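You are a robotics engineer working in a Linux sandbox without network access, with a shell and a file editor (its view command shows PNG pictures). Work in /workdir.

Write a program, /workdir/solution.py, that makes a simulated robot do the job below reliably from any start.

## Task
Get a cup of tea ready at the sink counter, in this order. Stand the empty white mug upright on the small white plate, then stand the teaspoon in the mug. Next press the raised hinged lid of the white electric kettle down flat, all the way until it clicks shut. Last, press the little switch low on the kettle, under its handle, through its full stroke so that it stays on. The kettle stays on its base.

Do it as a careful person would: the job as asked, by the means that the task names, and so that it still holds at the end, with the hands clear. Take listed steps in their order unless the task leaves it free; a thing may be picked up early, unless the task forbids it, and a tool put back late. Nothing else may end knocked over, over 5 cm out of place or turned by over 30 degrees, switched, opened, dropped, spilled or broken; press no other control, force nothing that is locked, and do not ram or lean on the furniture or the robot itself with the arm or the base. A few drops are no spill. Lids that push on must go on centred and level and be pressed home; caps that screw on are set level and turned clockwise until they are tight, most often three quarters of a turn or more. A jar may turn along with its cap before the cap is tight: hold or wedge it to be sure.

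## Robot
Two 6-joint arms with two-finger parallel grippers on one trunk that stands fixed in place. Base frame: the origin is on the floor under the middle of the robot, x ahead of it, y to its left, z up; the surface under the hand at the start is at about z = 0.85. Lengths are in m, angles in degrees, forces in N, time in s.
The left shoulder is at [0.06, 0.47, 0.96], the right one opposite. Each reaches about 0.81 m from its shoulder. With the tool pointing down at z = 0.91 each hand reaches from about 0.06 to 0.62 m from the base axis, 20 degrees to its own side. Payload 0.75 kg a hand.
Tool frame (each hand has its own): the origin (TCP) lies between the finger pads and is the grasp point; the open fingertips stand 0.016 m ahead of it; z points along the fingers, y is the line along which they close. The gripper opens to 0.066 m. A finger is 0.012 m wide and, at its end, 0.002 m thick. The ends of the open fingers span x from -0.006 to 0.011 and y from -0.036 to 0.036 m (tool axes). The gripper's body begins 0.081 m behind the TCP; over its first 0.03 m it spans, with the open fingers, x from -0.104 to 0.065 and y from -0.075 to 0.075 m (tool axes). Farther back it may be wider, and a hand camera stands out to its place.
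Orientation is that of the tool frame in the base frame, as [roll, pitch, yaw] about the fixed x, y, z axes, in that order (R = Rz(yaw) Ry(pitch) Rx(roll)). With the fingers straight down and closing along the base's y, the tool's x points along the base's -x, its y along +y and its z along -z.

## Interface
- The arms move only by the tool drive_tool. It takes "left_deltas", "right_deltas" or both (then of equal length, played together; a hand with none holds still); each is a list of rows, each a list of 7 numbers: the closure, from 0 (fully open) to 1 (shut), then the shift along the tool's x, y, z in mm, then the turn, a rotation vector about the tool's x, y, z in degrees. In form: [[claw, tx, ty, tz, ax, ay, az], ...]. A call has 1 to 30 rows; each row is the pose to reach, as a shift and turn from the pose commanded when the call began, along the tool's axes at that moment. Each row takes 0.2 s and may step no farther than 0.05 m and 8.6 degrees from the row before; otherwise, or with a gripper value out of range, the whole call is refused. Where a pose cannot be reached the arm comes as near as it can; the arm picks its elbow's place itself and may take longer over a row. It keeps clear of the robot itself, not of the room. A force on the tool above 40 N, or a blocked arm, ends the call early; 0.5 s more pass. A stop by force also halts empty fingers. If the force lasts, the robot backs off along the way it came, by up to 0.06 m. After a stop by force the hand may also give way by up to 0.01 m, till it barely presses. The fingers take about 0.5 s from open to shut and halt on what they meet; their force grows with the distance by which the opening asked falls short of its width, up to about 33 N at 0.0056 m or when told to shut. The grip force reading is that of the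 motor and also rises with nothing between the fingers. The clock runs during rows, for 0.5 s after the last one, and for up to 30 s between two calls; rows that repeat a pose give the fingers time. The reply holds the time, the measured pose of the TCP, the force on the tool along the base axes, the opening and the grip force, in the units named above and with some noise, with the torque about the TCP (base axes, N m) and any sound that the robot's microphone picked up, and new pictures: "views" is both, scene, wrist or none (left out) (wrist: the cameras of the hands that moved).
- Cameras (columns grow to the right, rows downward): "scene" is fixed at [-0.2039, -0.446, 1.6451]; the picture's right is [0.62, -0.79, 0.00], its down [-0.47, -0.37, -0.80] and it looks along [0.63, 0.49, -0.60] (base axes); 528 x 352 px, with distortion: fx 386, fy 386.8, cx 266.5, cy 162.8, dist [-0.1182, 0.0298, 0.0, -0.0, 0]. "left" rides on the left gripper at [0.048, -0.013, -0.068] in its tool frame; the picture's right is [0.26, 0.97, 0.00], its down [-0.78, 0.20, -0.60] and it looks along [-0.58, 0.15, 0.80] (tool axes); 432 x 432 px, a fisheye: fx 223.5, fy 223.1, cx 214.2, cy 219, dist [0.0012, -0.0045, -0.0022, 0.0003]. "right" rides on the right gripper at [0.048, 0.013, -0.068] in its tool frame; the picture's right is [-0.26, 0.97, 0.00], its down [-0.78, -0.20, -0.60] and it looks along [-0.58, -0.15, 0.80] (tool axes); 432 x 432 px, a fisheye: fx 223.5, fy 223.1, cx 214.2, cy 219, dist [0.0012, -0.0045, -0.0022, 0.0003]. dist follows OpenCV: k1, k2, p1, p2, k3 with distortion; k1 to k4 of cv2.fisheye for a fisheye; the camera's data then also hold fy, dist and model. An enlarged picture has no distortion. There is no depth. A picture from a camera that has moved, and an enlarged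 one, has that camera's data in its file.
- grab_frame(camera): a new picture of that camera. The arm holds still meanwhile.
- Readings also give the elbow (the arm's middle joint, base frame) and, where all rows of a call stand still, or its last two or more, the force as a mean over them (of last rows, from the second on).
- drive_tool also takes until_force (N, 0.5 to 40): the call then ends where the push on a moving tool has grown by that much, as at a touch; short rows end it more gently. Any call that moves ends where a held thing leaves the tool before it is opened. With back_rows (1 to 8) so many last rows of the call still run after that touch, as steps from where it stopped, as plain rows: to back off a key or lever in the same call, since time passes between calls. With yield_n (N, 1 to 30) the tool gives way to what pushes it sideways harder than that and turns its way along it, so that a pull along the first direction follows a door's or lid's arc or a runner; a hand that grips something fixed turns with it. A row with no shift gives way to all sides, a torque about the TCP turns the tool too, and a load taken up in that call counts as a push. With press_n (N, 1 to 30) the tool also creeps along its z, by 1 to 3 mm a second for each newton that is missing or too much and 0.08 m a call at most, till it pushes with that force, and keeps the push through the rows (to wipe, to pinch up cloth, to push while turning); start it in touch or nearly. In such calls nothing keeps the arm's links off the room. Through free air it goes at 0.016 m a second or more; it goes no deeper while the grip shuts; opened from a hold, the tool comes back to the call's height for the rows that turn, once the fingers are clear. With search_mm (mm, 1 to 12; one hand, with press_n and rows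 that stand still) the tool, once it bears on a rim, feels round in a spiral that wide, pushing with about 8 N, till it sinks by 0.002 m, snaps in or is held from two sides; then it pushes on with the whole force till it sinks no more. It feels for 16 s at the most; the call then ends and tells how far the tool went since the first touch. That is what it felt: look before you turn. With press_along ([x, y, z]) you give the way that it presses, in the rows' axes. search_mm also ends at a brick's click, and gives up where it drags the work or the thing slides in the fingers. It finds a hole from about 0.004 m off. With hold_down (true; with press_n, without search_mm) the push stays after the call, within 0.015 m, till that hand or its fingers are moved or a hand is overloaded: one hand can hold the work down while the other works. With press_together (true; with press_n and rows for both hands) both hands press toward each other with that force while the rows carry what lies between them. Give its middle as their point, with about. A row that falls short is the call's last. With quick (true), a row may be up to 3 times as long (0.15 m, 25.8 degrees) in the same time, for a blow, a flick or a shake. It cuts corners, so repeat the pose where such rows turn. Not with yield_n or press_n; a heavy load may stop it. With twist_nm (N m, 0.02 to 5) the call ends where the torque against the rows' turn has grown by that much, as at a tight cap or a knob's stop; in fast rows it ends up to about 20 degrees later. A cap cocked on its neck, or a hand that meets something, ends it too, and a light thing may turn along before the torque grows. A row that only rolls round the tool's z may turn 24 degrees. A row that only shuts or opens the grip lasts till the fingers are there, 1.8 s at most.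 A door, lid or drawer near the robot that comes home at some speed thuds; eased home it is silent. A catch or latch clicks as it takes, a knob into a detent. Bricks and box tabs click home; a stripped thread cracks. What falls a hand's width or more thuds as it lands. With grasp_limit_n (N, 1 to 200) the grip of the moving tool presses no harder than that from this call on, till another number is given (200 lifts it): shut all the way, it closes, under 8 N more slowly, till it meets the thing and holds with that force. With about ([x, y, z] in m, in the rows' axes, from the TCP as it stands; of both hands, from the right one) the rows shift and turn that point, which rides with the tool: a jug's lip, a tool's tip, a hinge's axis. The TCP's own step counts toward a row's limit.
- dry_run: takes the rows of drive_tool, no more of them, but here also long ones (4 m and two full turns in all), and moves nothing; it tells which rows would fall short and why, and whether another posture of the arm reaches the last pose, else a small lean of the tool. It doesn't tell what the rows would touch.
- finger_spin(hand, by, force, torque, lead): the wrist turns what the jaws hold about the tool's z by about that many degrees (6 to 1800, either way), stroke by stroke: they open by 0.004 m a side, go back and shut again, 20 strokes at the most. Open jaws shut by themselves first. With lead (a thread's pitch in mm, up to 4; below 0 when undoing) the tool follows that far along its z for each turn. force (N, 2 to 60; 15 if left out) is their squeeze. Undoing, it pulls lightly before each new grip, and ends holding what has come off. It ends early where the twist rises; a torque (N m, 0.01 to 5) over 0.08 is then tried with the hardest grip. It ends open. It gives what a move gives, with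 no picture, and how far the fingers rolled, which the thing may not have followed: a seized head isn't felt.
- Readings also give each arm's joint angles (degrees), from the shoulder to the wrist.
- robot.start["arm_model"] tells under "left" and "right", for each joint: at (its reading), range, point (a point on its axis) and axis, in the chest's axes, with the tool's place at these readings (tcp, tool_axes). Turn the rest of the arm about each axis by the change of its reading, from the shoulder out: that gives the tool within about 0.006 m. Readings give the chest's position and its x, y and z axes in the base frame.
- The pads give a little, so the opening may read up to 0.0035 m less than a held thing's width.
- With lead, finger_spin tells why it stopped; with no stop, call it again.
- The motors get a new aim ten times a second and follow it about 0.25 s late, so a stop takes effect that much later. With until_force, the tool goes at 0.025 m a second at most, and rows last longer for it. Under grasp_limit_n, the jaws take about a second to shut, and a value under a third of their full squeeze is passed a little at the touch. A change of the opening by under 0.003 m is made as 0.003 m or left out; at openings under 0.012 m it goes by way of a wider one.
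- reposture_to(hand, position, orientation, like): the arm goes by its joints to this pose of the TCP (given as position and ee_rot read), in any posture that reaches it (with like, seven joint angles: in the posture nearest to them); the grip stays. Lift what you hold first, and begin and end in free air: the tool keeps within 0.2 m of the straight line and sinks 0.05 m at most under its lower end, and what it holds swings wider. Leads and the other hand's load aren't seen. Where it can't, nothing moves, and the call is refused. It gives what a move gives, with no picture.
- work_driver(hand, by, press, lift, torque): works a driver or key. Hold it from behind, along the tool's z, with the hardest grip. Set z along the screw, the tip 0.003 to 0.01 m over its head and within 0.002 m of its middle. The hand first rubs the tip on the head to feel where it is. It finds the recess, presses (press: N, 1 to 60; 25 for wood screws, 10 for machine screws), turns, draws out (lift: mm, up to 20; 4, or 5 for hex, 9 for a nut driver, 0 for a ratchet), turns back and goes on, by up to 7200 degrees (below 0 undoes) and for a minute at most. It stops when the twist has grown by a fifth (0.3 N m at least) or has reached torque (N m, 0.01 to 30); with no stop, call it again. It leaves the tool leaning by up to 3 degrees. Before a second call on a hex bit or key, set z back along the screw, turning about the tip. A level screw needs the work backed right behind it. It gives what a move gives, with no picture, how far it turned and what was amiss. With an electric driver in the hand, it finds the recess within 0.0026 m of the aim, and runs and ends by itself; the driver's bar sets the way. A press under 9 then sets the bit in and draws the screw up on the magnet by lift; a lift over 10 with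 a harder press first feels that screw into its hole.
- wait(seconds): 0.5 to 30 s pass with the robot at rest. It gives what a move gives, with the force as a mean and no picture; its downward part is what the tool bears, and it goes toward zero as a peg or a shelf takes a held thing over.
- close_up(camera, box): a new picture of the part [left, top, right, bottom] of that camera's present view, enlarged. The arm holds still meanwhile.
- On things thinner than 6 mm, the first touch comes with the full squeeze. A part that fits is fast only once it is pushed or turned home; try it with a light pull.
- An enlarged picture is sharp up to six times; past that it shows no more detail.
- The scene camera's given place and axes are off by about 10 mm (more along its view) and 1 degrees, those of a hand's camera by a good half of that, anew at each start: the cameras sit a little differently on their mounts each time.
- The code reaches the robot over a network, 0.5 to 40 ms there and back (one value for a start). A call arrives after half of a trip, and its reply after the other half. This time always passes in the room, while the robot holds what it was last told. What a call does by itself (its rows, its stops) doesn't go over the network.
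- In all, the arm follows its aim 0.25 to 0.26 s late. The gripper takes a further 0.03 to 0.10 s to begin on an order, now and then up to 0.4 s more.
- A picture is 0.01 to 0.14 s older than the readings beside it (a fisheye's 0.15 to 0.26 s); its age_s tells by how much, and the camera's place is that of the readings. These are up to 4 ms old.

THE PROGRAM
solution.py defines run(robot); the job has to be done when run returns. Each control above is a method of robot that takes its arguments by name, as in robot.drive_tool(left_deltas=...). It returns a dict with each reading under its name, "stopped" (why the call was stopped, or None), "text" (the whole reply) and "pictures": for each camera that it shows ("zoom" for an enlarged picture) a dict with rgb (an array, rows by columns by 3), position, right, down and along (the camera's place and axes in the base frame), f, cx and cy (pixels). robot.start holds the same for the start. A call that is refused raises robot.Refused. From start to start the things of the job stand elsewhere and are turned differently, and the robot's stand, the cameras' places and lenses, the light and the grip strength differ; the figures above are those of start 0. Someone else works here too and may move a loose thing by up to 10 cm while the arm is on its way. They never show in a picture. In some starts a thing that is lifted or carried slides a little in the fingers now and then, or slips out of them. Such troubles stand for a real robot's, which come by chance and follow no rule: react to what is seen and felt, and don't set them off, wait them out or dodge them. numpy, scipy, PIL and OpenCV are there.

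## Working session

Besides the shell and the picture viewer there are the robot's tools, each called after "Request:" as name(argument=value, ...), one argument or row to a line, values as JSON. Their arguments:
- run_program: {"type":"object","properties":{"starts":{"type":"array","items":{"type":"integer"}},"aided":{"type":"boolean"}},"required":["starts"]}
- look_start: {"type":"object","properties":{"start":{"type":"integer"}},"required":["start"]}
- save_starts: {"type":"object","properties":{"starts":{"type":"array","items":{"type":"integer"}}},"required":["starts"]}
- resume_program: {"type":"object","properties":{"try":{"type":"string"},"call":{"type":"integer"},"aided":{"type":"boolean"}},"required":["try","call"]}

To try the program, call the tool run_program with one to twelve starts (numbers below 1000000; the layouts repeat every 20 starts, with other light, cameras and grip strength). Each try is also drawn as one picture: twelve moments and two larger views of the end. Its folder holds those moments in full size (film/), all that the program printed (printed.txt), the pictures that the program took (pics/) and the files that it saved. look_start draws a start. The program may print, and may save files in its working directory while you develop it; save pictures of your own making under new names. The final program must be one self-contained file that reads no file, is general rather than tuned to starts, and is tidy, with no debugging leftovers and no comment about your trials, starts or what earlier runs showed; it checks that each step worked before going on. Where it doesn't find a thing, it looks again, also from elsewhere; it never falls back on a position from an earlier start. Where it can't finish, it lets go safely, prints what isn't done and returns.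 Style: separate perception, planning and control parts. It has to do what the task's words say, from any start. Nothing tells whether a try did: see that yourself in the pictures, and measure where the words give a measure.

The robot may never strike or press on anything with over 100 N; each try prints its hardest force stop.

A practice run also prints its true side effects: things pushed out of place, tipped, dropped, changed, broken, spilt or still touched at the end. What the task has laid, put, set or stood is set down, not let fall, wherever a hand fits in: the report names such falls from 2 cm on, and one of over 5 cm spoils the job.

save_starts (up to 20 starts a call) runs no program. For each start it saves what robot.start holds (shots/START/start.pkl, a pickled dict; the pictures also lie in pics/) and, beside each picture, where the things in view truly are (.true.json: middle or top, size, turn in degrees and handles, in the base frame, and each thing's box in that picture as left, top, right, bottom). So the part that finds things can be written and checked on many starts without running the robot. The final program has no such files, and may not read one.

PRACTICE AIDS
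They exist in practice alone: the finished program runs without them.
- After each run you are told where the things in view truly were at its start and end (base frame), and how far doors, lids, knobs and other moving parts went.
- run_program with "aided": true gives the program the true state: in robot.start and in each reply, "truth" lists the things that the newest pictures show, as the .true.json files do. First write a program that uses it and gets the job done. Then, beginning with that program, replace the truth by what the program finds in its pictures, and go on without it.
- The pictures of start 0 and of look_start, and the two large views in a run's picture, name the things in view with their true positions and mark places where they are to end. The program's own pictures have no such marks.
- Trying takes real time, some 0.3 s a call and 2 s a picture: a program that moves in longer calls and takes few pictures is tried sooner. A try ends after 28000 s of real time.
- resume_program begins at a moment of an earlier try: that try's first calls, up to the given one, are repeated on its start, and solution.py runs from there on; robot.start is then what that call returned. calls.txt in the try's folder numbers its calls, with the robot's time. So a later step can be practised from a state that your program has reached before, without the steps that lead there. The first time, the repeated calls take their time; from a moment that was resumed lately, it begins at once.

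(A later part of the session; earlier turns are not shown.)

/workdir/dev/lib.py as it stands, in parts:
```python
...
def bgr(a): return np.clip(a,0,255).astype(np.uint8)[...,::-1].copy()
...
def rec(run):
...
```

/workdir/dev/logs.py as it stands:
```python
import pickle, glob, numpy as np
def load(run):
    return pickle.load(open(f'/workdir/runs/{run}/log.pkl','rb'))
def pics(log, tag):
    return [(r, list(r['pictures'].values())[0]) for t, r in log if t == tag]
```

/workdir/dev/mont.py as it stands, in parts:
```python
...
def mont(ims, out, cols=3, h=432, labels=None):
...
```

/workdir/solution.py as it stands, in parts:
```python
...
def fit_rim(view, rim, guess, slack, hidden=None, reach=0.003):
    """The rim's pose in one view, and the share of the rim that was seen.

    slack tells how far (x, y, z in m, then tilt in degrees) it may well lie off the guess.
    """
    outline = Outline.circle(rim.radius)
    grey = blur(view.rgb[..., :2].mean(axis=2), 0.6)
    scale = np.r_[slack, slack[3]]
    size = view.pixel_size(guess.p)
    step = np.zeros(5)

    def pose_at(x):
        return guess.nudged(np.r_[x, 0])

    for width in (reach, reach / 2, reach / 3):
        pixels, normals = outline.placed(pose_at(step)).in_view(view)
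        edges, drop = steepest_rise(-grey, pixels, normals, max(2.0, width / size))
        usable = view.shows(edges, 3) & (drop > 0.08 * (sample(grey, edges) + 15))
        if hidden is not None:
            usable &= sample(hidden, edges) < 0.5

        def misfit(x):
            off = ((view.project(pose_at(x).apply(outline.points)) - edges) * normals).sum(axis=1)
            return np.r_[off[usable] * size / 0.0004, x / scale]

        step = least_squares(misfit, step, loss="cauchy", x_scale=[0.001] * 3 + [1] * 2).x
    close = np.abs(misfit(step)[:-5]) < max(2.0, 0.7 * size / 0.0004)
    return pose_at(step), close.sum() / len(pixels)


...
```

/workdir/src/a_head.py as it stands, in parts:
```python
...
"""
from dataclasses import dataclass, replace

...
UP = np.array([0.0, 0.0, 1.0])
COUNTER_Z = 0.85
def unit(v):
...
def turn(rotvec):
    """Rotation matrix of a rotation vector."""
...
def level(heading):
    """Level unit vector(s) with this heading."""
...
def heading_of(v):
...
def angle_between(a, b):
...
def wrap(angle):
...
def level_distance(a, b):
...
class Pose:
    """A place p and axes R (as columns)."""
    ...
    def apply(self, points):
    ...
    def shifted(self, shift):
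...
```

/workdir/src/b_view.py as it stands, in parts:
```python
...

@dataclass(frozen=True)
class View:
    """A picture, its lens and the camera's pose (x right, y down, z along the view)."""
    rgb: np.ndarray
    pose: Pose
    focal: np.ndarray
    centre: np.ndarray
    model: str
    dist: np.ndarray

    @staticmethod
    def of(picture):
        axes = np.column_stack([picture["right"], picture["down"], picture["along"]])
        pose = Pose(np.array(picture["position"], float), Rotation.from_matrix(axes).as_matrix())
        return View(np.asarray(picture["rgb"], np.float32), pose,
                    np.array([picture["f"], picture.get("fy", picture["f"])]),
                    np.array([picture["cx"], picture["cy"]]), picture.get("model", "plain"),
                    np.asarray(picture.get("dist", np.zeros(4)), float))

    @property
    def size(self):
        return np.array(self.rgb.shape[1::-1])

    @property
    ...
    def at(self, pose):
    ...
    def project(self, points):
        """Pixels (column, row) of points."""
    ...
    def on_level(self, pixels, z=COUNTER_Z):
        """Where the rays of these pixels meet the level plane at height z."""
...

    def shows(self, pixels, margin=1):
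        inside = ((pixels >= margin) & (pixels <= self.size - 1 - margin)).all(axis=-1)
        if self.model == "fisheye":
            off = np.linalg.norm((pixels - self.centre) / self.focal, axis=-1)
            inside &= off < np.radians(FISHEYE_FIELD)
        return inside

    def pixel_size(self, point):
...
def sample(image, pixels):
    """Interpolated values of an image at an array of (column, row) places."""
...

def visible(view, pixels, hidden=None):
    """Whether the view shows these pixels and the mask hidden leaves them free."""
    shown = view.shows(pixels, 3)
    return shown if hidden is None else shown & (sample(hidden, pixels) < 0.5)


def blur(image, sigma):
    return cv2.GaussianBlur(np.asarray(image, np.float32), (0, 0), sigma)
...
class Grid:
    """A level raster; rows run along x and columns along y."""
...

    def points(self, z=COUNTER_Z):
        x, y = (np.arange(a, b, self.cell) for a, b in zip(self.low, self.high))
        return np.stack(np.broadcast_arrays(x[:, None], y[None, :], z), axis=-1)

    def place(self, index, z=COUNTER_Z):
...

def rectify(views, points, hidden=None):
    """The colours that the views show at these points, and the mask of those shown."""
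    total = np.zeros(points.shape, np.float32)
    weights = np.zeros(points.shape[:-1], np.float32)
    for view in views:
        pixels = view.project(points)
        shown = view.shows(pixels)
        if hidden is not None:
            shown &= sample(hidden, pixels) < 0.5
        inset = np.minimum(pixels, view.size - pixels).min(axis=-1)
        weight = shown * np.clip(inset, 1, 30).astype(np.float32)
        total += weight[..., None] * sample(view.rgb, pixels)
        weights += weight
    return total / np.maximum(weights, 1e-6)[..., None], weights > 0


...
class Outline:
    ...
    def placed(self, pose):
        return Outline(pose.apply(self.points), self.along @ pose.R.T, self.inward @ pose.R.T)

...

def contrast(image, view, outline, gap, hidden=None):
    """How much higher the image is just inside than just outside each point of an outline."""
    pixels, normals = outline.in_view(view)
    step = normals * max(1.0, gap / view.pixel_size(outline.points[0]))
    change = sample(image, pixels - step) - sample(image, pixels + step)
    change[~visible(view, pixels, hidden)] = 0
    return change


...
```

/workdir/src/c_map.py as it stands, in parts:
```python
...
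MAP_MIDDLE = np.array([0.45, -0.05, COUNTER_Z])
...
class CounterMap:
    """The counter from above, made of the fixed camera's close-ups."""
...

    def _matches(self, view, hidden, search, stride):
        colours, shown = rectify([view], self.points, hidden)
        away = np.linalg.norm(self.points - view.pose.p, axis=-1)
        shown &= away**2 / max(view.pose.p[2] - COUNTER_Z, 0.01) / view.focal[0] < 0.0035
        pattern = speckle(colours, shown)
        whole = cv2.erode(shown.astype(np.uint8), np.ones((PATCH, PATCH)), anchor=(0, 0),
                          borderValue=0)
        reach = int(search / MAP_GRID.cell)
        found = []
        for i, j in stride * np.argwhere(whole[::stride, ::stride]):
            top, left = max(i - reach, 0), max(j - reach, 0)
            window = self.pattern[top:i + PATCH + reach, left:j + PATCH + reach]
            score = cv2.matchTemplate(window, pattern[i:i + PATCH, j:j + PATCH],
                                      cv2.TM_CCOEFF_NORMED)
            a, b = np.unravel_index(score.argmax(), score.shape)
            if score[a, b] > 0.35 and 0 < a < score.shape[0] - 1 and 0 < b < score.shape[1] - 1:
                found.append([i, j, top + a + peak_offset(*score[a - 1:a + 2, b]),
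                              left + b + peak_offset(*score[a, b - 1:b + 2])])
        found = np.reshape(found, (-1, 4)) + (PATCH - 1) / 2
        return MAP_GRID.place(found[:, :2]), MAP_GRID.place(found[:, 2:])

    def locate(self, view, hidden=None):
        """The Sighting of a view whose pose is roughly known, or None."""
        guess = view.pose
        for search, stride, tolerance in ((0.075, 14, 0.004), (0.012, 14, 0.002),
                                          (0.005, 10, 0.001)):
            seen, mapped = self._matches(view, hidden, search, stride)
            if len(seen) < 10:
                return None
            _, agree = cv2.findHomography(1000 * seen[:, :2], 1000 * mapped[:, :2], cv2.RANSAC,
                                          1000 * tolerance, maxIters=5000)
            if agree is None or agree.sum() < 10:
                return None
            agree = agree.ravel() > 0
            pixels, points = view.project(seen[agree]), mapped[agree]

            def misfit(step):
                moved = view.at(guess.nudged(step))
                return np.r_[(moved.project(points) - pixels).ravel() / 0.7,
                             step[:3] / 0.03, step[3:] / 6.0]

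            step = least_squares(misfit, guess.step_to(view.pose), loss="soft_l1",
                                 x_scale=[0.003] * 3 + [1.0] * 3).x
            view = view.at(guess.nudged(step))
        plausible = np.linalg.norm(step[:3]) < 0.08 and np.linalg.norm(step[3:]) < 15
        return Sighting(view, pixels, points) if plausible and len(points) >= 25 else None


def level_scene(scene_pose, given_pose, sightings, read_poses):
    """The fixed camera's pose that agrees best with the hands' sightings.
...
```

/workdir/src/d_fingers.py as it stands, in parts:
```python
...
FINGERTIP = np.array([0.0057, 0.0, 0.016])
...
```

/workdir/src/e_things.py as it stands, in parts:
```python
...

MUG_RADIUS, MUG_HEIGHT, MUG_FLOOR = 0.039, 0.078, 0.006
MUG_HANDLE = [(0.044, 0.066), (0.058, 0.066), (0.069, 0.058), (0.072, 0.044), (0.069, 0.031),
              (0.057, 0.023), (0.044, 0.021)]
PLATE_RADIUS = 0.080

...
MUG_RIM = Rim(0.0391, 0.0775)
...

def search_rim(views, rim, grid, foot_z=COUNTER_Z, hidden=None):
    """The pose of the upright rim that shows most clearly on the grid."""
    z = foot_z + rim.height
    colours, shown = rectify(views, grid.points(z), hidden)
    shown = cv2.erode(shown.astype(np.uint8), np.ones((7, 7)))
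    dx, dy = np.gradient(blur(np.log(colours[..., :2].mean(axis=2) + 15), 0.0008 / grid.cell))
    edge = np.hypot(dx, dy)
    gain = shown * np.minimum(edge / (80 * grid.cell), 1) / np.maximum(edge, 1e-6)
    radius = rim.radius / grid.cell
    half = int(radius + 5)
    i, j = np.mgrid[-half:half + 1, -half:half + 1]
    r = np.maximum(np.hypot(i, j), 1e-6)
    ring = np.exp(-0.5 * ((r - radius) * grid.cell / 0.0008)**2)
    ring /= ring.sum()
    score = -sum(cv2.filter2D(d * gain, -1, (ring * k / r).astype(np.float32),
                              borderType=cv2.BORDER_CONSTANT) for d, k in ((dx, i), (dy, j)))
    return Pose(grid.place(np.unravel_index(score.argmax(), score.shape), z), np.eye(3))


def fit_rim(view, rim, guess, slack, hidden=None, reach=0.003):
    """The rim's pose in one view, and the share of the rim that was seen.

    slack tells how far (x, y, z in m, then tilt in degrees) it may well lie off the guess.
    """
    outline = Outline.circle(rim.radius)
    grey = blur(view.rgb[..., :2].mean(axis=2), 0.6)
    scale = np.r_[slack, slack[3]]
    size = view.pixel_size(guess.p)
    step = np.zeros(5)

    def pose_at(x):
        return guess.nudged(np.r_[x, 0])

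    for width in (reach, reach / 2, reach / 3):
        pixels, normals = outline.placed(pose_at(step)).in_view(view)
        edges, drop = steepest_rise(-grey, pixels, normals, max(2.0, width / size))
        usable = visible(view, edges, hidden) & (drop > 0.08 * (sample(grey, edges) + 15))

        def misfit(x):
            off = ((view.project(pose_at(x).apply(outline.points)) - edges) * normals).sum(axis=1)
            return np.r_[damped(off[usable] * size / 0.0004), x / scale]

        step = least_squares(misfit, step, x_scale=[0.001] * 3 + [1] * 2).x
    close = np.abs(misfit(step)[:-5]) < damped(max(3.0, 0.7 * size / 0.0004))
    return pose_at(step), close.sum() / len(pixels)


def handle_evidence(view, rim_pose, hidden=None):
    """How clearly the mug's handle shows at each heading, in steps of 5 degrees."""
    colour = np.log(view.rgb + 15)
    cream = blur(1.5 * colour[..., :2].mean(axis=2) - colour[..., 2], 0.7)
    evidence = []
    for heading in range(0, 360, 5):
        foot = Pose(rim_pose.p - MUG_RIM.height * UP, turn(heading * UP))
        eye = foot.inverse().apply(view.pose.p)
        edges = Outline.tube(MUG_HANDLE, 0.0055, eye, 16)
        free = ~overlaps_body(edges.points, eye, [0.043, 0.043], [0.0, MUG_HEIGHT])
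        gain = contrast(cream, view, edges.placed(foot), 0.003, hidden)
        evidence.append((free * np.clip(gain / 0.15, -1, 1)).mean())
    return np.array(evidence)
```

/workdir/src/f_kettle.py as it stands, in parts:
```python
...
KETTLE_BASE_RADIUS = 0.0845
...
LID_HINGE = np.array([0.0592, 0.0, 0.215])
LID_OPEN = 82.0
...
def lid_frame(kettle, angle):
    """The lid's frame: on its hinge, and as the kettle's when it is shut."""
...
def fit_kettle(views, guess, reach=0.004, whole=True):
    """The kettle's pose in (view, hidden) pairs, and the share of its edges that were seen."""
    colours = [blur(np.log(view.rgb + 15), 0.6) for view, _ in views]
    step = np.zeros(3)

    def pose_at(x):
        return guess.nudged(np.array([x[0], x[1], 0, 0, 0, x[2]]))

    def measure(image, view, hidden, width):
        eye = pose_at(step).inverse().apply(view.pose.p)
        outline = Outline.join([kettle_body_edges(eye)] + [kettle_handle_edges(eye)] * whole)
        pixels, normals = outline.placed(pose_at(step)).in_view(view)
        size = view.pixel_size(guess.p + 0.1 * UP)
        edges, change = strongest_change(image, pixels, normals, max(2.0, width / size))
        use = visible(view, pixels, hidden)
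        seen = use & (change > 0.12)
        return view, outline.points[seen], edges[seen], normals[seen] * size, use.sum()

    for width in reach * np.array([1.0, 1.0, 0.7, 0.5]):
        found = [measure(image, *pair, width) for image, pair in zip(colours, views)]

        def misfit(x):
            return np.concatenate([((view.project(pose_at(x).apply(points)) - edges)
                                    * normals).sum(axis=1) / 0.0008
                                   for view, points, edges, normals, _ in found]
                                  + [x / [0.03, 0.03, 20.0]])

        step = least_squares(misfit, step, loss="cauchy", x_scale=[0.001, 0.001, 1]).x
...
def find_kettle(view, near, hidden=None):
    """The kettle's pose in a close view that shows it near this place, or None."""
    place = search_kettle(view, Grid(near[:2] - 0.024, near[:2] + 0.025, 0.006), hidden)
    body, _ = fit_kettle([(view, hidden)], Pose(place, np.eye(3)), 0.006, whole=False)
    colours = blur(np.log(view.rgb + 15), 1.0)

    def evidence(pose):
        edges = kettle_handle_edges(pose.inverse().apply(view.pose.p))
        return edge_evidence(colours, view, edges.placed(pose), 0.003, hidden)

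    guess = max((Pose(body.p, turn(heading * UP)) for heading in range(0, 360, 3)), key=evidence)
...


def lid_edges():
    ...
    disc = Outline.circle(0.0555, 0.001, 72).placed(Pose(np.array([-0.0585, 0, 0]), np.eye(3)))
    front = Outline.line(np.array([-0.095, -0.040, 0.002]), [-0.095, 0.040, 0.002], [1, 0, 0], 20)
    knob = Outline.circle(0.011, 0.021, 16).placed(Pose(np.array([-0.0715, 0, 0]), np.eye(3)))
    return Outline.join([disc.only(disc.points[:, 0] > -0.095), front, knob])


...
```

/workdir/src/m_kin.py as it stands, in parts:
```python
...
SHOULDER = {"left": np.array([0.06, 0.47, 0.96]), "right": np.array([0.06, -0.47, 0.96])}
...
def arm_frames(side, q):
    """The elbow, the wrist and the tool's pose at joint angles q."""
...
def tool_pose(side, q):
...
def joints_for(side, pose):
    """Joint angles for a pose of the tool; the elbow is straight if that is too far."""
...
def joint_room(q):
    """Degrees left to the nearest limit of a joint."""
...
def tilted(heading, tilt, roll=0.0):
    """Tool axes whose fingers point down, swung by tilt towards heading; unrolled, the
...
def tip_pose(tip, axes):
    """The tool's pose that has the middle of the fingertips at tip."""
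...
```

View /workdir/view/a.png

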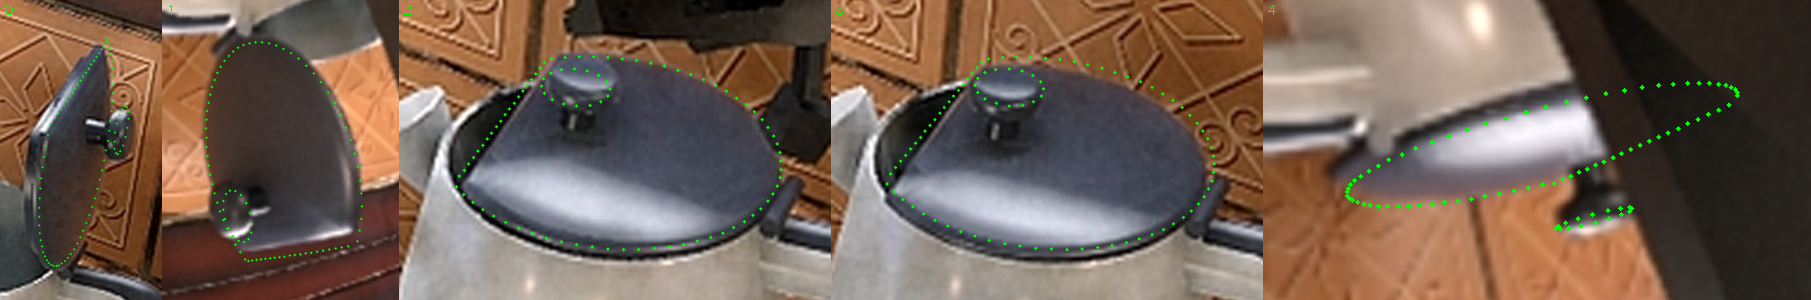

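```bash
cd /workdir && python - <<'E'
import re
def edit(f,*pairs):
    t=open(f).read()
    for a,b in pairs:
        assert a in t,(f,a); t=t.replace(a,b)
    open(f,'w').write(t)
edit('src/b_view.py',
('''    """A picture, its lens and the camera's pose (x right, y down, z along the view)."""''','''    """A picture, its lens, the camera's pose (x right, y down, z along the view) and a mask
    of the part that the hand's own fingers hide."""'''),
("    dist: np.ndarray\n","    dist: np.ndarray\n    hidden: np.ndarray = None\n"),
("def shows(self, pixels, margin=1):","def shows(self, pixels, margin=2):"),
("        return inside\n","        if self.hidden is not None:\n            inside &= sample(self.hidden, pixels) < 0.5\n        return inside\n"),
('''def visible(view, pixels, hidden=None):
    """Whether the view shows these pixels and the mask hidden leaves them free."""
    shown = view.shows(pixels, 3)
    return shown if hidden is None else shown & (sample(hidden, pixels) < 0.5)


''',''),
("def rectify(views, points, hidden=None):","def rectify(views, points):"),
('''        shown = view.shows(pixels)
        if hidden is not None:
            shown &= sample(hidden, pixels) < 0.5
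''',''),
("weight = shown * np.clip","weight = view.shows(pixels) * np.clip"),
("gap, hidden=None):","gap):"),("visible(view, pixels, hidden)","view.shows(pixels)"))
edit('src/c_map.py',("def _matches(self, view, hidden, search, stride)","def _matches(self, view, search, stride)"),("self.points, hidden)","self.points)"),
("def locate(self, view, hidden=None)","def locate(self, view)"),("self._matches(view, hidden, search","self._matches(view, search"))
edit('src/e_things.py',("foot_z=COUNTER_Z, hidden=None","foot_z"),("grid.points(z), hidden","grid.points(z)"),("slack, hidden=None, reach","slack, reach"),
("visible(view, edges, hidden)","view.shows(edges, 3)"),("rim_pose, hidden=None","rim_pose"),("0.003, hidden)","0.003)"))
edit('src/f_kettle.py',(", hidden=None",""),("in (view, hidden) pairs","in these views"),("for view, _ in views","for view in views"),("view, hidden, width","view, width"),
("visible(view, pixels, hidden)","view.shows(pixels)"),("measure(image, *pair, width) for image, pair in","measure(image, view, width) for image, view in"),("[(view, hidden)]","[view]"),(", hidden)",")"),
("np.array([-0.095, -0.040, 0.002]), [-0.095, 0.040, 0.002]","np.array([-0.090, -0.042, 0.002]), [-0.090, 0.042, 0.002]"),("> -0.095","> -0.090"))
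t=open('src/e_things.py').read()
a=t.index('def handle_evidence')
t=t[:a]+'''def fit_standing_rim(view, rim, guess):
    """Where an upright rim at the guess's height stands, and the share of it that was seen."""
    sight = guess.p - view.pose.p
    pose, share = fit_rim(view, rim, guess, [0.008, 0.008, 0.008, 1.0])
    middle = view.on_level(view.project(pose.p), guess.p[2])
    fits = np.linalg.norm(middle - pose.p) < 0.004 + 0.03 * np.linalg.norm(sight)
    return middle, share * (fits and angle_between(pose.R[:, 2], UP) < 8)


def find_rim(views, rim, grid, foot_z=COUNTER_Z, least=0.62):
    """Where the foot of the upright thing with this rim stands, or None."""
    guess = search_rim(views, rim, grid, foot_z)
    middle, share = max((fit_standing_rim(view, rim, guess) for view in views),
                        key=lambda fit: fit[1])
    return middle - rim.height * UP if share >= least else None


'''+t[a:]
t=t.replace('''def handle_evidence(view, rim_pose):
    """How clearly the mug's handle shows at each heading, in steps of 5 degrees."""''','''def handle_evidence(view, place):
    """How clearly the handle of a mug at this place shows at each heading, in steps of 5."""''').replace("Pose(rim_pose.p - MUG_RIM.height * UP, turn(heading * UP))","Pose(place, turn(heading * UP))")
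t=t.rstrip()+'''


@dataclass(frozen=True)
class Mug:
    """Where the mug stands, and its handle's heading if that is known."""
    foot: np.ndarray
    handle: float = None

    @property
    def rim(self):
        return self.foot + MUG_RIM.height * UP


def find_mug(views, grid, foot_z=COUNTER_Z, least=0.62):
    foot = find_rim(views, MUG_RIM, grid, foot_z, least)
    if foot is None:
        return None
    evidence = np.max([handle_evidence(view, foot) for view in views], axis=0)
    return Mug(foot, 5.0 * evidence.argmax() if evidence.max() > 0.55 else None)


'''
t=t.replace("MUG_RADIUS, MUG_HEIGHT, MUG_FLOOR = 0.039, 0.078, 0.006","MUG_RADIUS, MUG_HEIGHT, MUG_FLOOR = 0.039, 0.078, 0.006").replace("PLATE_RADIUS = 0.080","PLATE_RADIUS, PLATE_HEIGHT, PLATE_FLOOR = 0.080, 0.020, 0.006")
open('src/e_things.py','w').write(t)
edit('src/b_view.py',('''    def points(self, z=COUNTER_Z):''','''    @staticmethod
    def around(place, reach, cell=0.001):
        return Grid(place[:2] - reach, place[:2] + reach + cell / 2, cell)

    def points(self, z=COUNTER_Z):'''))
edit('src/f_kettle.py',("Grid(near[:2] - 0.024, near[:2] + 0.025, 0.006)","Grid.around(near, 0.036, 0.006)"))
E
cat > src/k_scene.py <<'E'
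# ======================================================================================
# Perception: the fixed camera
# ======================================================================================


def box_around(place, reach, height=0.0):
    return np.array([place + [x, y, z] for x in (-reach, reach) for y in (-reach, reach)
                     for z in (0.0, height)])


class SceneCamera:
    def __init__(self, robot):
        self.robot = robot
        self.view = View.of(robot.start["pictures"]["scene"])
        self.given_pose = self.view.pose

    def picture(self):
        return View.of(self.robot.grab_frame(camera="scene")["pictures"]["scene"]).at(self.view.pose)

    def close_up(self, points):
        """An enlarged view that holds these points."""
        pixels = self.view.project(points)
        low = np.clip(pixels.min(axis=0), 0, self.view.size - 20)
        high = np.clip(pixels.max(axis=0), low + 20, self.view.size)
        reply = self.robot.close_up(camera="scene", box=[int(v) for v in (*low, *high)])
        return View.of(reply["pictures"]["zoom"]).at(self.view.pose)

    def tiles(self):
        """Close-ups that cover the counter between them."""
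        return [self.close_up(box_around(MAP_MIDDLE + [0, y, 0], 0.16)) for y in (-0.27, 0, 0.25)]

    def map_counter(self, tiles, hand_views):
        """Puts this camera's pose right by the hands' views and gives the map of the tiles."""
        for _ in range(2):
            counter = CounterMap([tile.at(self.view.pose) for tile in tiles])
            pairs = [(counter.locate(view), view.pose) for view in hand_views]
            pairs = [pair for pair in pairs if pair[0] is not None]
            if pairs:
                self.view = self.view.at(level_scene(self.view.pose, self.given_pose, *zip(*pairs)))
        return CounterMap([tile.at(self.view.pose) for tile in tiles])


E
cat > src/n_room.py <<'E'
# ======================================================================================
# Planning: keeping clear of things
# ======================================================================================


@dataclass(frozen=True)
class Block:
    """An upright obstacle: a box, widened by radius. The fingers may meet a touched one."""
    middle: tuple
    top: float
    radius: float = 0.0
    half: tuple = (0.0, 0.0)
    bottom: float = 0.0
    touched: bool = False

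    def distance(self, points):
        off = np.abs(points[:, :2] - np.asarray(self.middle)[:2]) - self.half
        beside = (np.linalg.norm(np.maximum(off, 0), axis=1) + np.minimum(off.max(axis=1), 0)
                  - self.radius)
        above = np.maximum(points[:, 2] - self.top, self.bottom - points[:, 2])
        return (np.hypot(np.maximum(beside, 0), np.maximum(above, 0))
                + np.minimum(np.maximum(beside, above), 0))


COUNTER = Block((0.6, 0.0), COUNTER_Z, half=(0.38, 2.0), touched=True)
WALL = Block((1.195, 0.0), 3.0, half=(0.5, 2.0))
WINDOW_FRAME = Block((1.155, 0.0), 3.0, half=(0.5, 2.0), bottom=1.12)
CROCKERY_ON_THE_RIGHT = Block((0.65, -1.48), 1.01, half=(0.32, 1.0))
TAP_ON_THE_LEFT = Block((0.7, 0.5), 1.22, half=(0.2, 0.12), bottom=0.98)
ROOM = [COUNTER, WALL, WINDOW_FRAME, CROCKERY_ON_THE_RIGHT, TAP_ON_THE_LEFT]

HAND_BALLS = np.array([[0, -0.055, -0.098, 0.028], [0, 0, -0.098, 0.030], [0, 0.055, -0.098, 0.028],
                       [0.048, 0, -0.082, 0.024], [-0.085, 0, -0.108, 0.034],
                       [-0.045, 0, -0.135, 0.026], [0, 0, -0.145, 0.040], [0, 0, -0.195, 0.045]])
FINGER_BALLS = np.array([[0.0057, 0.001, 0.011, 0.005], [0.004, 0.006, -0.008, 0.011],
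                         [0.002, 0.014, -0.034, 0.019], [0.0, 0.016, -0.060, 0.026]])


def kettle_blocks(kettle, lid=LID_OPEN, touched=False):
    blocks = [Block(kettle.p, COUNTER_Z + 0.12, KETTLE_BASE_RADIUS - 0.004),
              Block(kettle.p, COUNTER_Z + 0.22, 0.070),
              Block(kettle.apply([0.105, 0, 0]), COUNTER_Z + 0.205, 0.026),
              Block(kettle.apply([-0.075, 0, 0]), COUNTER_Z + 0.225, 0.016, bottom=COUNTER_Z + 0.17),
              Block(kettle.apply([-0.012, 0, 0]), COUNTER_Z + 0.243, 0.014)]
    if lid > 15:
        blocks.append(Block(kettle.apply([0.05, 0, 0]), COUNTER_Z + 0.312, 0.052,
                            bottom=COUNTER_Z + 0.21))
    return [replace(block, touched=touched) for block in blocks]


def mug_blocks(mug, touched=False):
    top = mug.foot[2] + MUG_HEIGHT
    if mug.handle is None:
        handle = Block(mug.foot, top - 0.006, 0.078, touched=touched)
    else:
        handle = Block(mug.foot + 0.06 * level(mug.handle), top - 0.006, 0.018, touched=touched)
    return [Block(mug.foot, top, MUG_RADIUS + 0.002, touched=touched), handle]


def plate_block(plate):
    return Block(plate, plate[2] + PLATE_HEIGHT, PLATE_RADIUS)


def clearance(side, q, blocks, opening=0.035):
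    """The least gap between the arm at joint angles q and the blocks."""
    elbow, wrist, tool = arm_frames(side, q)
    fingers = FINGER_BALLS + [0, opening / 2, 0, 0]
    balls = np.vstack([fingers, fingers * [1, -1, 1, 1], HAND_BALLS])
    middles = np.vstack([tool.apply(balls[:, :3]), np.linspace(wrist, elbow, 7)[1:]])
    radii = np.r_[balls[:, 3], np.full(6, 0.04)]
    return min((block.distance(middles) - radii)[2 * len(fingers) * block.touched:].min()
               for block in blocks)


def merit(side, pose, blocks):
    """How well the arm can take this pose: under 0 it cannot, 1 is with ease."""
    q = joints_for(side, pose)
    room = joint_room(q) / 15
    if room < 0:
        return room
    return min(room, (clearance(side, q, blocks) - 0.004) / 0.025, 1.0)


def path_merit(side, poses, blocks):
    """The merit of a path's worst pose; under 0 if the arm would have to flip on it."""
    steps = np.abs(np.diff([joints_for(side, pose) for pose in poses], axis=0))
    return -1.0 if steps.max() > 45 else min(merit(side, pose, blocks) for pose in poses)


def plan_route(side, start, goal, blocks, opening):
    """Joint angles to swing through from start to goal, the goal included, or None."""
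    def lifted(q, shift):
        pose = tool_pose(side, q)
        back = unit((SHOULDER[side] - pose.p) * [1, 1, 0])
        moved = joints_for(side, pose.shifted(shift[0] * back + shift[1] * UP))
        return moved if np.abs(moved - q).max() < 90 and joint_room(moved) > -5 else q

    def gap(route):
        return min(clearance(side, q, blocks, opening) for a, b in zip([start] + route, route)
                   for q in np.linspace(a, b, 14))

    wanted = min(0.03, 0.9 * clearance(side, start, blocks, opening),
                 0.9 * clearance(side, goal, blocks, opening))
    routes = [[goal]]
    for shift in ((0.04, 0.03), (0.05, 0.09), (0.12, 0.06), (0.12, 0.15)):
        first, last = lifted(start, shift), lifted(goal, shift)
        routes += [[last, goal], [first, goal], [first, last, goal]]
    routes.append([first, np.r_[first[0], HOME[1:]], np.r_[last[0], HOME[1:]], last, goal])
    for route in routes:
        if gap(route) >= wanted - 0.001:
            return route
    best = max(routes, key=gap)
    return best if gap(best) > min(0.008, wanted - 0.005) else None


E
cat > src/o_plans.py <<'E'
# ======================================================================================
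# Planning: the moves
# ======================================================================================

PINCH_DEPTH = 0.020
CARRY_HEIGHT = 0.034
SPOON_GRIP = 0.095
SPOON_BOWL = FINGERTIP + [SPOON_GRIP, 0.0, -0.002]


def bearing(side, place):
    """The heading from a shoulder to a place."""
    return heading_of(place - SHOULDER[side])


def pinch(tilt, flank, roll):
    """The tool's pose on the mug's wall, from the middle of its rim, heading along x."""
    ahead = 0.5 * PINCH_DEPTH * np.tan(np.radians(tilt))
    return tip_pose(np.array([ahead, flank * (MUG_RADIUS - 0.003), -PINCH_DEPTH]),
                    tilted(0, tilt, roll))


def holding(grip, rim, heading):
    """The tool's pose that holds the upright mug with its rim's middle at rim."""
    return Pose(rim, turn(heading * UP)) @ grip


def pinch_is_free(grip, heading, mug):
    """Whether the outer finger stays clear of the mug's handle."""
    if mug.handle is None:
        return True
    finger = heading_of(grip.apply([0, 0, -0.01])) + heading
    return abs(wrap(mug.handle - finger)) > 55


def plan_carry(side, grip, start, end, blocks):
    """Poses that carry the mug from one (rim, heading) to another, and their merit."""
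    (a, first), (b, last) = start, end
    best = (-np.inf, None)
    for detour in (0.0, 0.04, 0.08, 0.13):
        share = np.linspace(0, 1, 13)[:, None]
        rims = a + share * (b - a) + np.sin(np.pi * share) * [-detour, 0, 0]
        poses = [holding(grip, rim, first + s * wrap(last - first))
                 for rim, s in zip(rims, share[:, 0])]
        gaps = [min(block.distance(rim - [[0, 0, 0.0], [0, 0, 0.07]]).min() for block in blocks
                    if block.top > COUNTER_Z + 0.05) - 0.078 for rim in rims]
        room = 1 + (min(gaps) - min(gaps[0], gaps[-1], 0.025)) / 0.02
        value = min(path_merit(side, poses, blocks), room) - 2 * detour
        best = max(best, (value, poses), key=lambda option: option[0])
    return best


@dataclass(frozen=True)
class MugMove:
    side: str
    grip: Pose
    pick_heading: float
    place_heading: float
    target: np.ndarray
    merit: float


def place_options(side, grip, target, blocks):
    """(merit, heading) of the ways to stand the held mug at target, the best first."""
    options = []
    for swing in range(-70, 71, 10):
        heading = bearing(side, target) + swing
        pose = holding(grip, target + MUG_RIM.height * UP, heading)
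        value = min(merit(side, pose.shifted(lift * UP), blocks) for lift in (0.0, 0.07))
        options.append((value - abs(swing) / 400, heading))
    return sorted((option for option in options if option[0] > 0), reverse=True)


def plan_mug_move(side, mug, target, blocks):
    """The best way for this arm to move the mug so that it stands at target, or None."""
    lift = (COUNTER_Z + CARRY_HEIGHT + MUG_RIM.height) * UP
    candidates = []
    for tilt, flank, roll in product((15, 25, 33, 40, 46), (1, -1), (180, 0)):
        grip = pinch(tilt, flank, roll)
        places = place_options(side, grip, target, blocks)
        picks = place_options(side, grip, mug.foot, blocks) if places else []
        picks = [option for option in picks if pinch_is_free(grip, option[1], mug)]
        cost = abs(tilt - 22) / 80 + 0.25 * (roll == 0)
        candidates += [(min(a, b) - cost, cost, grip, first, last)
                       for (a, first), (b, last) in product(picks[:4], places[:4])]
    best = None
    for value, cost, grip, first, last in sorted(candidates, key=lambda c: -c[0])[:40]:
        if best is not None and best.merit >= value - 0.1:
            break
        carry, _ = plan_carry(side, grip, (mug.foot * [1, 1, 0] + lift, first),
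                              (target * [1, 1, 0] + lift, last), blocks)
        if carry > 0 and (best is None or min(value, carry - cost) > best.merit):
            best = MugMove(side, grip, first, last, target, min(value, carry - cost))
    return best


def free_spots(blocks, radius):
    """Places on the counter where a thing this wide has room."""
    places = Grid((0.36, -0.30), (0.56, 0.20), 0.025).points().reshape(-1, 3)
    gap = np.min([block.distance(places + 0.005 * UP) for block in blocks if block is not COUNTER],
                 axis=0)
    return places[gap > radius]


def plan_mug_onto_plate(mug, plate, blocks):
    """The move onto the plate, or else to a free spot that is nearer to the other arm."""
    moves = [plan_mug_move(side, mug, plate + PLATE_FLOOR * UP, blocks) for side in SHOULDER]
    moves = [move for move in moves if move is not None]
    if moves:
        return max(moves, key=lambda move: move.merit)
    side = min(SHOULDER, key=lambda name: level_distance(SHOULDER[name], mug.foot))
    spots = free_spots(blocks, 0.075)
    farther = np.max([level_distance(spots, shoulder) for shoulder in SHOULDER.values()], axis=0)
    for spot in spots[np.argsort(farther)[:6]]:
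        move = plan_mug_move(side, mug, spot, blocks)
        if move is not None:
            return move
    return None


def plan_spoon_pick(side, spoon, blocks):
    """(merit, pose) of the best pinch of the spoon's handle, with the bowl on the camera's side."""
    tip = spoon.apply([SPOON_LENGTH / 2 - SPOON_GRIP, 0, 0])
    options = []
    for skew, lean in product((0, 7, -7, 14, -14), (0, 7, 14, 22)):
        axes = (turn(-lean * level(bearing(side, tip) + 90))
                @ tilted(heading_of(-spoon.R[:, 0]) + skew, 0))
        pose = tip_pose(tip, axes)
        value = min(merit(side, pose.shifted(lift * UP), blocks) for lift in (0.0, 0.07))
        if value > 0:
            options.append((min(value, 0.3) - abs(skew) / 100 - lean / 60, pose))
    return max(options, key=lambda option: option[0], default=None)


def spoon_path(axes, bowl, mug):
    """Poses that lower the spoon's bowl, at bowl in the tool, from over the mug to its floor."""
    lean = unit(axes @ (FINGERTIP - bowl)) * [1, 1, 0]
    places = [mug.rim + 0.022 * UP + 0.010 * lean, mug.rim - 0.015 * UP - 0.010 * lean,
              mug.foot + MUG_FLOOR * UP - 0.045 * lean]
    return [Pose(place - axes @ bowl, axes) for place in places]


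def plan_spoon_axes(side, mug, blocks):
    """The tool's axes for standing the held spoon in the mug, or None."""
    options = []
    for swing, tilt in product(range(-70, 71, 10), (68, 62)):
        axes = tilted(bearing(side, mug.foot) + swing, tilt)
        value = path_merit(side, spoon_path(axes, SPOON_BOWL, mug), blocks)
        if value > 0:
            options.append((min(value, 0.7) - abs(swing + 35) / 300 + tilt / 100, axes))
    return max(options, key=lambda option: option[0])[1] if options else None


@dataclass(frozen=True)
class Push:
    """A push with the shut fingers from one flank of the kettle."""
    side: str
    flank: int
    heading: float
    tilt: float


def lid_push_pose(push, kettle, angle, above=0.0):
    tip = lid_frame(kettle, angle).apply([-0.077, push.flank * 0.027, 0.007 + above])
    return tip_pose(tip, tilted(push.heading, push.tilt + angle / 8))


def switch_push_pose(push, kettle, above, back=0.0):
    """The pose with the fingers' lower corner this far above the switch, drawn back by back."""
    tip = kettle.apply([0.112, push.flank * 0.004, 0.0465 + above])
    return tip_pose(tip + back * (0.6 * UP - level(push.heading)), tilted(push.heading, push.tilt))


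def plan_push(kettle, poses_of, tilts, blocks):
    """The best push whose poses, given by poses_of, an arm can take, or None."""
    options = []
    for side, flank, slant, tilt in product(SHOULDER, (1, -1), (25, 35, 45, 55, 65, 75), tilts):
        push = Push(side, flank, heading_of(-kettle.R[:, 0]) + flank * slant, tilt)
        value = path_merit(side, poses_of(push), blocks)
        if value > 0:
            options.append((value - abs(slant - 48) / 100 - abs(tilt - tilts[0]) / 60, push))
    return max(options, key=lambda option: option[0])[1] if options else None


def plan_lid_push(kettle, blocks):
    def poses_of(push):
        return [lid_push_pose(push, kettle, LID_OPEN, 0.04)] + [
            lid_push_pose(push, kettle, angle) for angle in (80, 60, 40, 20, -5)]
    return plan_push(kettle, poses_of, (48, 56, 40), blocks)


def plan_switch_push(kettle, blocks):
    def poses_of(push):
        return [switch_push_pose(push, kettle, *where)
                for where in ((0.006, 0.08), (0.006, 0.0), (-0.012, 0.0))]
    return plan_push(kettle, poses_of, (52, 60), blocks)


E
sed -i 's/^from dataclasses import dataclass, replace/from dataclasses import dataclass, replace\nfrom itertools import product/' src/a_head.py
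sed -i 's/^JOINT_HIGH = \(.*\)/JOINT_HIGH = \1\nHOME = np.array([0.0, -19.0, 90.0, 0.0, 108.0, 0.0])/' src/m_kin.py
cat > src/g_spoon.py <<'E'
# ======================================================================================
# Perception: the spoon. Its frame lies under its middle, with x towards the bowl.
# ======================================================================================

SPOON_LENGTH = 0.125


E
cat > dev/t14.py <<'E'
exec(open('/workdir/dev/lib.py').read())
def layout(n):
    T={}
    for f in glob.glob(f'/workdir/shots/{n}/pics/*.true.json'):
        j=json.load(open(f)); j=j if isinstance(j,list) else j.get('things',j); T.update({t['name']:t for t in j})
    m=T['white mug']; mug=Mug((np.array(m['centre'])-0.0193*level(float(m['yaw'])))*[1,1,0]+.85*UP,float(m['yaw']))
    plate=np.array(T['small enamel plate']['centre'])*[1,1,0]+.85*UP
    K=Pose(np.array(T['kettle lid']['pivot'])-turn([0,0,-80])@LID_HINGE,turn([0,0,-80]))
    s=T['teaspoon']; return mug,plate,K,Pose(np.array(s['centre'])*[1,1,0]+.85*UP,turn([0,0,s['yaw']]))
if __name__=='__main__':
  for n in range(20):
    mug,plate,K,sp=layout(n); B=ROOM+kettle_blocks(K)+[plate_block(plate)]; t0=time.time()
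    m=plan_mug_onto_plate(mug,plate,B); t1=time.time()-t0
    d='none' if m is None else f"{m.side} tilt {angle_between(m.grip.R[:,2],-UP):.0f} cam{'top' if m.grip.R[0,0]>0 else 'und'} {m.pick_heading:.0f} {m.place_heading:.0f} m {m.merit:.2f} relay {level_distance(m.target,plate):.2f}"
    on=Mug(plate+PLATE_FLOOR*UP,None if m is None else mug.handle+m.place_heading-m.pick_heading)
    p=plan_spoon_pick('right',sp,B+mug_blocks(on)); a=plan_spoon_axes('right',on,B+mug_blocks(on,True))
    l=plan_lid_push(K,ROOM+kettle_blocks(K,0,True)+mug_blocks(on)); w=plan_switch_push(K,ROOM+kettle_blocks(K,0,True)+mug_blocks(on))
    print(n,plate[:2],d,f'{t1:.1f}s |',p and round(p[0],2),None if a is None else (joints_for('right',spoon_path(a,SPOON_BOWL,on)[2]).round().astype(int).tolist(),round(heading_of(a[:,2])),round(angle_between(a[:,2],-UP))),l and (round(l.heading),l.tilt),w and (round(w.heading),w.tilt))
E
cd dev && python t14.py
```

```text
0 [ 0.354 -0.099] left tilt 33 camtop -20 -43 m 0.80 relay 0.00 0.5s | 0.3 ([70, 14, 118, -93, 53, 127], 12, 68) (45, 48) (55, 60)
1 [ 0.355 -0.099] left tilt 33 camtop -10 -43 m 0.79 relay 0.00 0.5s | 0.3 ([70, 14, 117, -93, 53, 127], 12, 68) (45, 48) (55, 60)
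2 [ 0.355 -0.184] right tilt 46 camtop 72 94 m 0.57 relay 0.00 0.4s | None ([67, 6, 131, -93, 56, 132], 4, 68) (45, 48) (55, 60)
3 [ 0.356 -0.017] left tilt 25 camtop -59 -79 m 0.91 relay 0.00 0.6s | 0.3 ([73, 24, 102, -90, 50, 119], 17, 68) (45, 48) (55, 60)
4 [ 0.353 -0.049] left tilt 25 camtop -51 -81 m 0.91 relay 0.00 0.5s | 0.3 ([72, 20, 109, -92, 51, 122], 15, 68) (45, 48) (55, 60)
5 [0.355 0.035] left tilt 25 camtop -51 -76 m 0.91 relay 0.00 0.5s | 0.3 ([74, 31, 90, -86, 49, 112], 20, 68) (45, 48) (55, 60)
6 [ 0.354 -0.073] left tilt 25 camtop -10 -32 m 0.89 relay 0.00 0.6s | 0.3 ([43, 11, 123, 121, 33, -138], 73, 68) (45, 48) (55, 60)
7 [ 0.352 -0.018] left tilt 25 camtop -54 -79 m 0.88 relay 0.00 0.6s | 0.3 ([73, 23, 102, -90, 50, 119], 17, 68) (45, 48) (55, 60)
8 [ 0.357 -0.065] left tilt 25 camtop -5 -31 m 0.80 relay 0.00 0.5s | 0.3 ([64, 12, 121, -120, 33, 137], 34, 68) (45, 48) (55, 60)
9 [0.355 0.026] left tilt 25 camtop -57 -76 m 0.91 relay 0.00 0.6s | -0.08 ([74, 29, 92, -87, 49, 113], 19, 68) (45, 48) (55, 60)
10 [ 0.354 -0.145] left tilt 40 camtop -1 -44 m 0.70 relay 0.00 0.4s | -0.02 ([69, 10, 125, -94, 54, 130], 8, 68) (45, 48) (55, 60)
11 [ 0.364 -0.107] left tilt 33 camtop -11 -32 m 0.78 relay 0.00 0.4s | None ([69, 14, 118, -93, 53, 127], 10, 68) (45, 48) (55, 60)
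12 [ 0.353 -0.096] left tilt 25 camtop -4 -33 m 0.89 relay 0.00 0.5s | None ([71, 15, 117, -93, 53, 127], 12, 68) (45, 48) (55, 60)
13 [ 0.354 -0.002] left tilt 25 camtop -48 -78 m 0.91 relay 0.00 0.5s | 0.3 ([73, 26, 99, -89, 50, 117], 18, 68) (45, 48) (55, 60)
14 [ 0.348 -0.089] left tilt 25 camtop -6 -33 m 0.89 relay 0.00 0.5s | 0.3 ([72, 15, 117, -93, 52, 126], 13, 68) (45, 48) (55, 60)
15 [ 0.352 -0.174] right tilt 33 camtop 83 75 m 0.70 relay 0.00 0.4s | 0.3 ([68, 6, 130, -93, 55, 132], 5, 68) (45, 48) (55, 60)
16 [ 0.357 -0.027] left tilt 25 camtop -52 -79 m 0.91 relay 0.00 0.6s | 0.3 ([72, 23, 104, -90, 50, 120], 16, 68) (45, 48) (55, 60)
17 [ 0.351 -0.144] left tilt 40 camtop -3 -45 m 0.70 relay 0.00 0.4s | 0.3 ([61, 3, 135, -123, 37, 142], 28, 68) (45, 48) (55, 60)
18 [0.356 0.02 ] left tilt 25 camtop -15 -37 m 0.91 relay 0.00 0.6s | 0.3 ([74, 29, 93, -87, 49, 114], 19, 68) (45, 48) (55, 60)
19 [ 0.36  -0.179] left tilt 46 camtop -79 -85 m 0.14 relay 0.00 0.3s | 0.3 ([66, 7, 129, -93, 55, 131], 4, 68) (45, 48) (55, 60)
```

```bash
cd /workdir/dev && cat > t15.py <<'E'
exec(open('/workdir/dev/t14.py').read().replace("if __name__=='__main__'","if 0"))
for n in range(20):
    mug,plate,K,sp=layout(n); B=ROOM+kettle_blocks(K)+[plate_block(plate)]+mug_blocks(Mug(plate+.006*UP))
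    tip=sp.apply([SPOON_LENGTH/2-SPOON_GRIP,0,0]); q=joints_for('right',tip_pose(tip,tilted(heading_of(-sp.R[:,0]),0)))
    c=[clearance('right',q,[b]) for b in B]
    print(n,sp.p[:2],round(heading_of(sp.R[:,0])),'Ky',K.p[1].round(3),q.round(),int(np.argmin(c)),round(min(c),3))
E
python t15.py
```

```text
0 [ 0.464 -0.325] 132 Ky -0.074 [15. 25. 93. -0. 62. 63.] 3 0.029
1 [ 0.437 -0.33 ] -152 Ky -0.074 [21. 24. 95. -0. 61. -7.] 7 0.05
2 [ 0.499 -0.387] 96 Ky -0.124 [ 6. 25. 93. -0. 62. 90.] 3 -0.064
3 [ 0.449 -0.365] -61 Ky -0.074 [ 20.  17. 106.   0.  57. -99.] 0 0.074
4 [ 0.468 -0.306] -71 Ky -0.074 [ 27.  25.  94.   0.  62. -82.] 13 0.059
5 [ 0.445 -0.275] 3 Ky -0.024 [  29.   17.  106.    0.   57. -154.] 0 0.074
6 [ 0.382 -0.262] 5 Ky -0.074 [  36.   10.  117.    0.   53. -149.] 13 0.042
7 [ 0.466 -0.323] -122 Ky -0.024 [ 23.  28.  88.   0.  64. -35.] 7 0.056
8 [ 0.476 -0.234] -32 Ky -0.074 [  34.   28.   89.    0.   64. -114.] 13 0.019
9 [ 0.487 -0.328] 77 Ky -0.074 [ 14.  23.  97.  -0.  60. 117.] 3 -0.002
10 [ 0.493 -0.265] -158 Ky -0.074 [25. 38. 70. -0. 72.  3.] 7 -0.018
11 [ 0.444 -0.351] 104 Ky -0.074 [ 12.  18. 105.  -0.  57.  88.] 3 -0.025
12 [ 0.397 -0.375] 102 Ky -0.124 [  9.  10. 117.  -0.  53.  87.] 3 -0.05
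13 [ 0.414 -0.3  ] 40 Ky -0.024 [ 24.  11. 116.  -0.  54. 164.] 3 0.067
14 [ 0.442 -0.297] 46 Ky -0.024 [ 22.  15. 109.  -0.  56. 156.] 3 0.06
15 [ 0.501 -0.316] 138 Ky -0.074 [15. 32. 81. -0. 67. 57.] 3 0.048
16 [ 0.411 -0.251] 12 Ky -0.024 [  34.   14.  111.    0.   55. -158.] 0 0.074
17 [ 0.499 -0.246] 120 Ky -0.074 [23. 34. 78. -0. 69. 83.] 7 0.029
18 [ 0.44  -0.311] -97 Ky -0.074 [ 27.  23.  97.   0.  61. -56.] 5 0.058
19 [ 0.389 -0.342] -23 Ky -0.124 [  26.    6.  122.    0.   52. -131.] 13 0.013
```

```bash
cd /workdir/dev && cat > t16.py <<'E'
exec(open('/workdir/dev/lib.py').read())
s=rec('005_start0')[0]
for t in s['truth']:
    if t['centre'][1]<-0.36 and t['centre'][1]>-0.8: print(t)
ims=[]
for n in (0,2,5,13):
    s=pickle.load(open(f'/workdir/shots/{n}/start.pkl','rb')); ims.append(bgr(s['pictures']['right']['rgb'])[:300,20:330])
mont(ims,'/workdir/view/a.png',4,330)
E
python t16.py
```

```text
Traceback (most recent call last):
  File "/workdir/dev/t16.py", line 4, in <module>
    if t['centre'][1]<-0.36 and t['centre'][1]>-0.8: print(t)
       ~^^^^^^^^^^
KeyError: 'centre'
```

View /workdir/view/a.png

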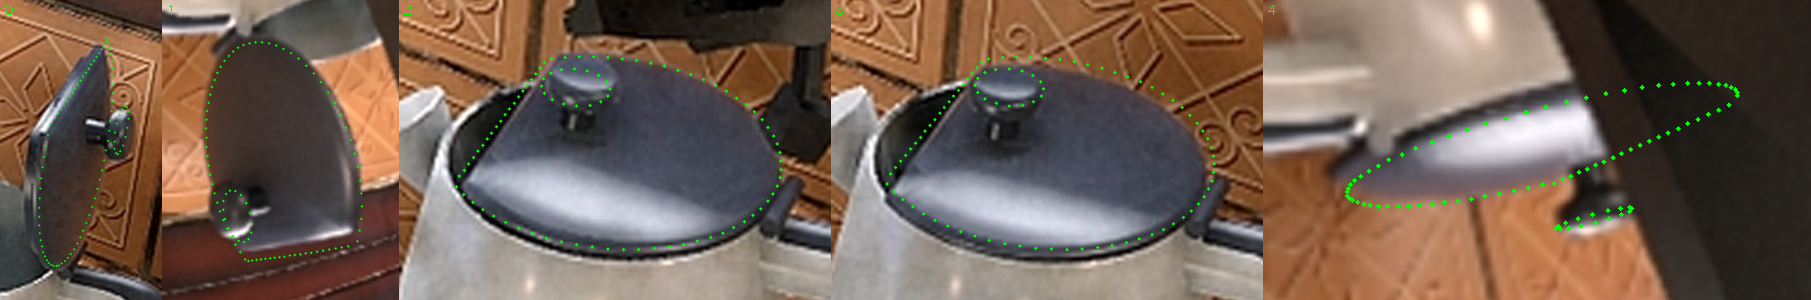

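```bash
cd /workdir/dev && sed -i "s/if t\['centre'\]\[1\]<-0.36 and/if 'centre' in t and t['centre'][1]<-0.36 and/" t16.py && rm ../view/a.png; python t16.py
```

```text
{'name': 'water jug', 'centre': [0.416, -0.6, 0.925], 'size': [0.155, 0.097, 0.151], 'yaw': 0.0, 'tilt': 0, 'foot_top_z': [0.85, 1.001], 'handles': [[0.486, -0.6, 0.935]]}
{'name': 'sponge', 'centre': [0.281, -0.379, 0.87], 'corners': [[0.322, -0.343, 0.861], [0.231, -0.357, 0.878], [0.24, -0.416, 0.879], [0.331, -0.402, 0.862]], 'top_z': 0.89}
{'name': 'immersion heater', 'centre': [0.448, -0.48, 0.867], 'size': [0.223, 0.033, 0.034], 'yaw': 180.0, 'tilt': 0, 'foot_top_z': [0.85, 0.884], 'handles': [[0.53, -0.48, 0.865]]}
{'name': 'coffee bean jar lid', 'centre': [0.26, -0.76, 0.964], 'size': [0.072, 0.071, 0.015], 'yaw': -90.0, 'tilt': 0, 'foot_top_z': [0.956, 0.971]}
{'name': 'coffee bean jar', 'centre': [0.26, -0.76, 0.909], 'size': [0.084, 0.084, 0.118], 'yaw': -90.0, 'tilt': 0, 'foot_top_z': [0.85, 0.968]}
{'name': 'sink blind winder', 'centre': [0.652, -0.426, 1.344], 'handles': [[0.629, -0.425, 1.32]], 'moves': 'turns', 'axis': [1.0, 0.0, 0.0], 'pivot': [0.676, -0.425, 1.37], 'now': 0.0, 'shut_open': [0.0, 1440.0]}
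{'name': 'immersion heater plug', 'centre': [0.688, -0.55, 1.0], 'size': [0.036, 0.04, 0.043], 'yaw': -90.0, 'tilt': 90, 'foot_top_z': [0.98, 1.02]}
{'name': 'immersion heater switch', 'centre': [0.67, -0.66, 0.993], 'handles': [[0.663, -0.66, 0.99]], 'moves': 'turns', 'axis': [0.0, 1.0, 0.0], 'pivot': [0.683, -0.66, 1.0], 'now': -0.0, 'shut_open': [0.0, 55.0]}
```

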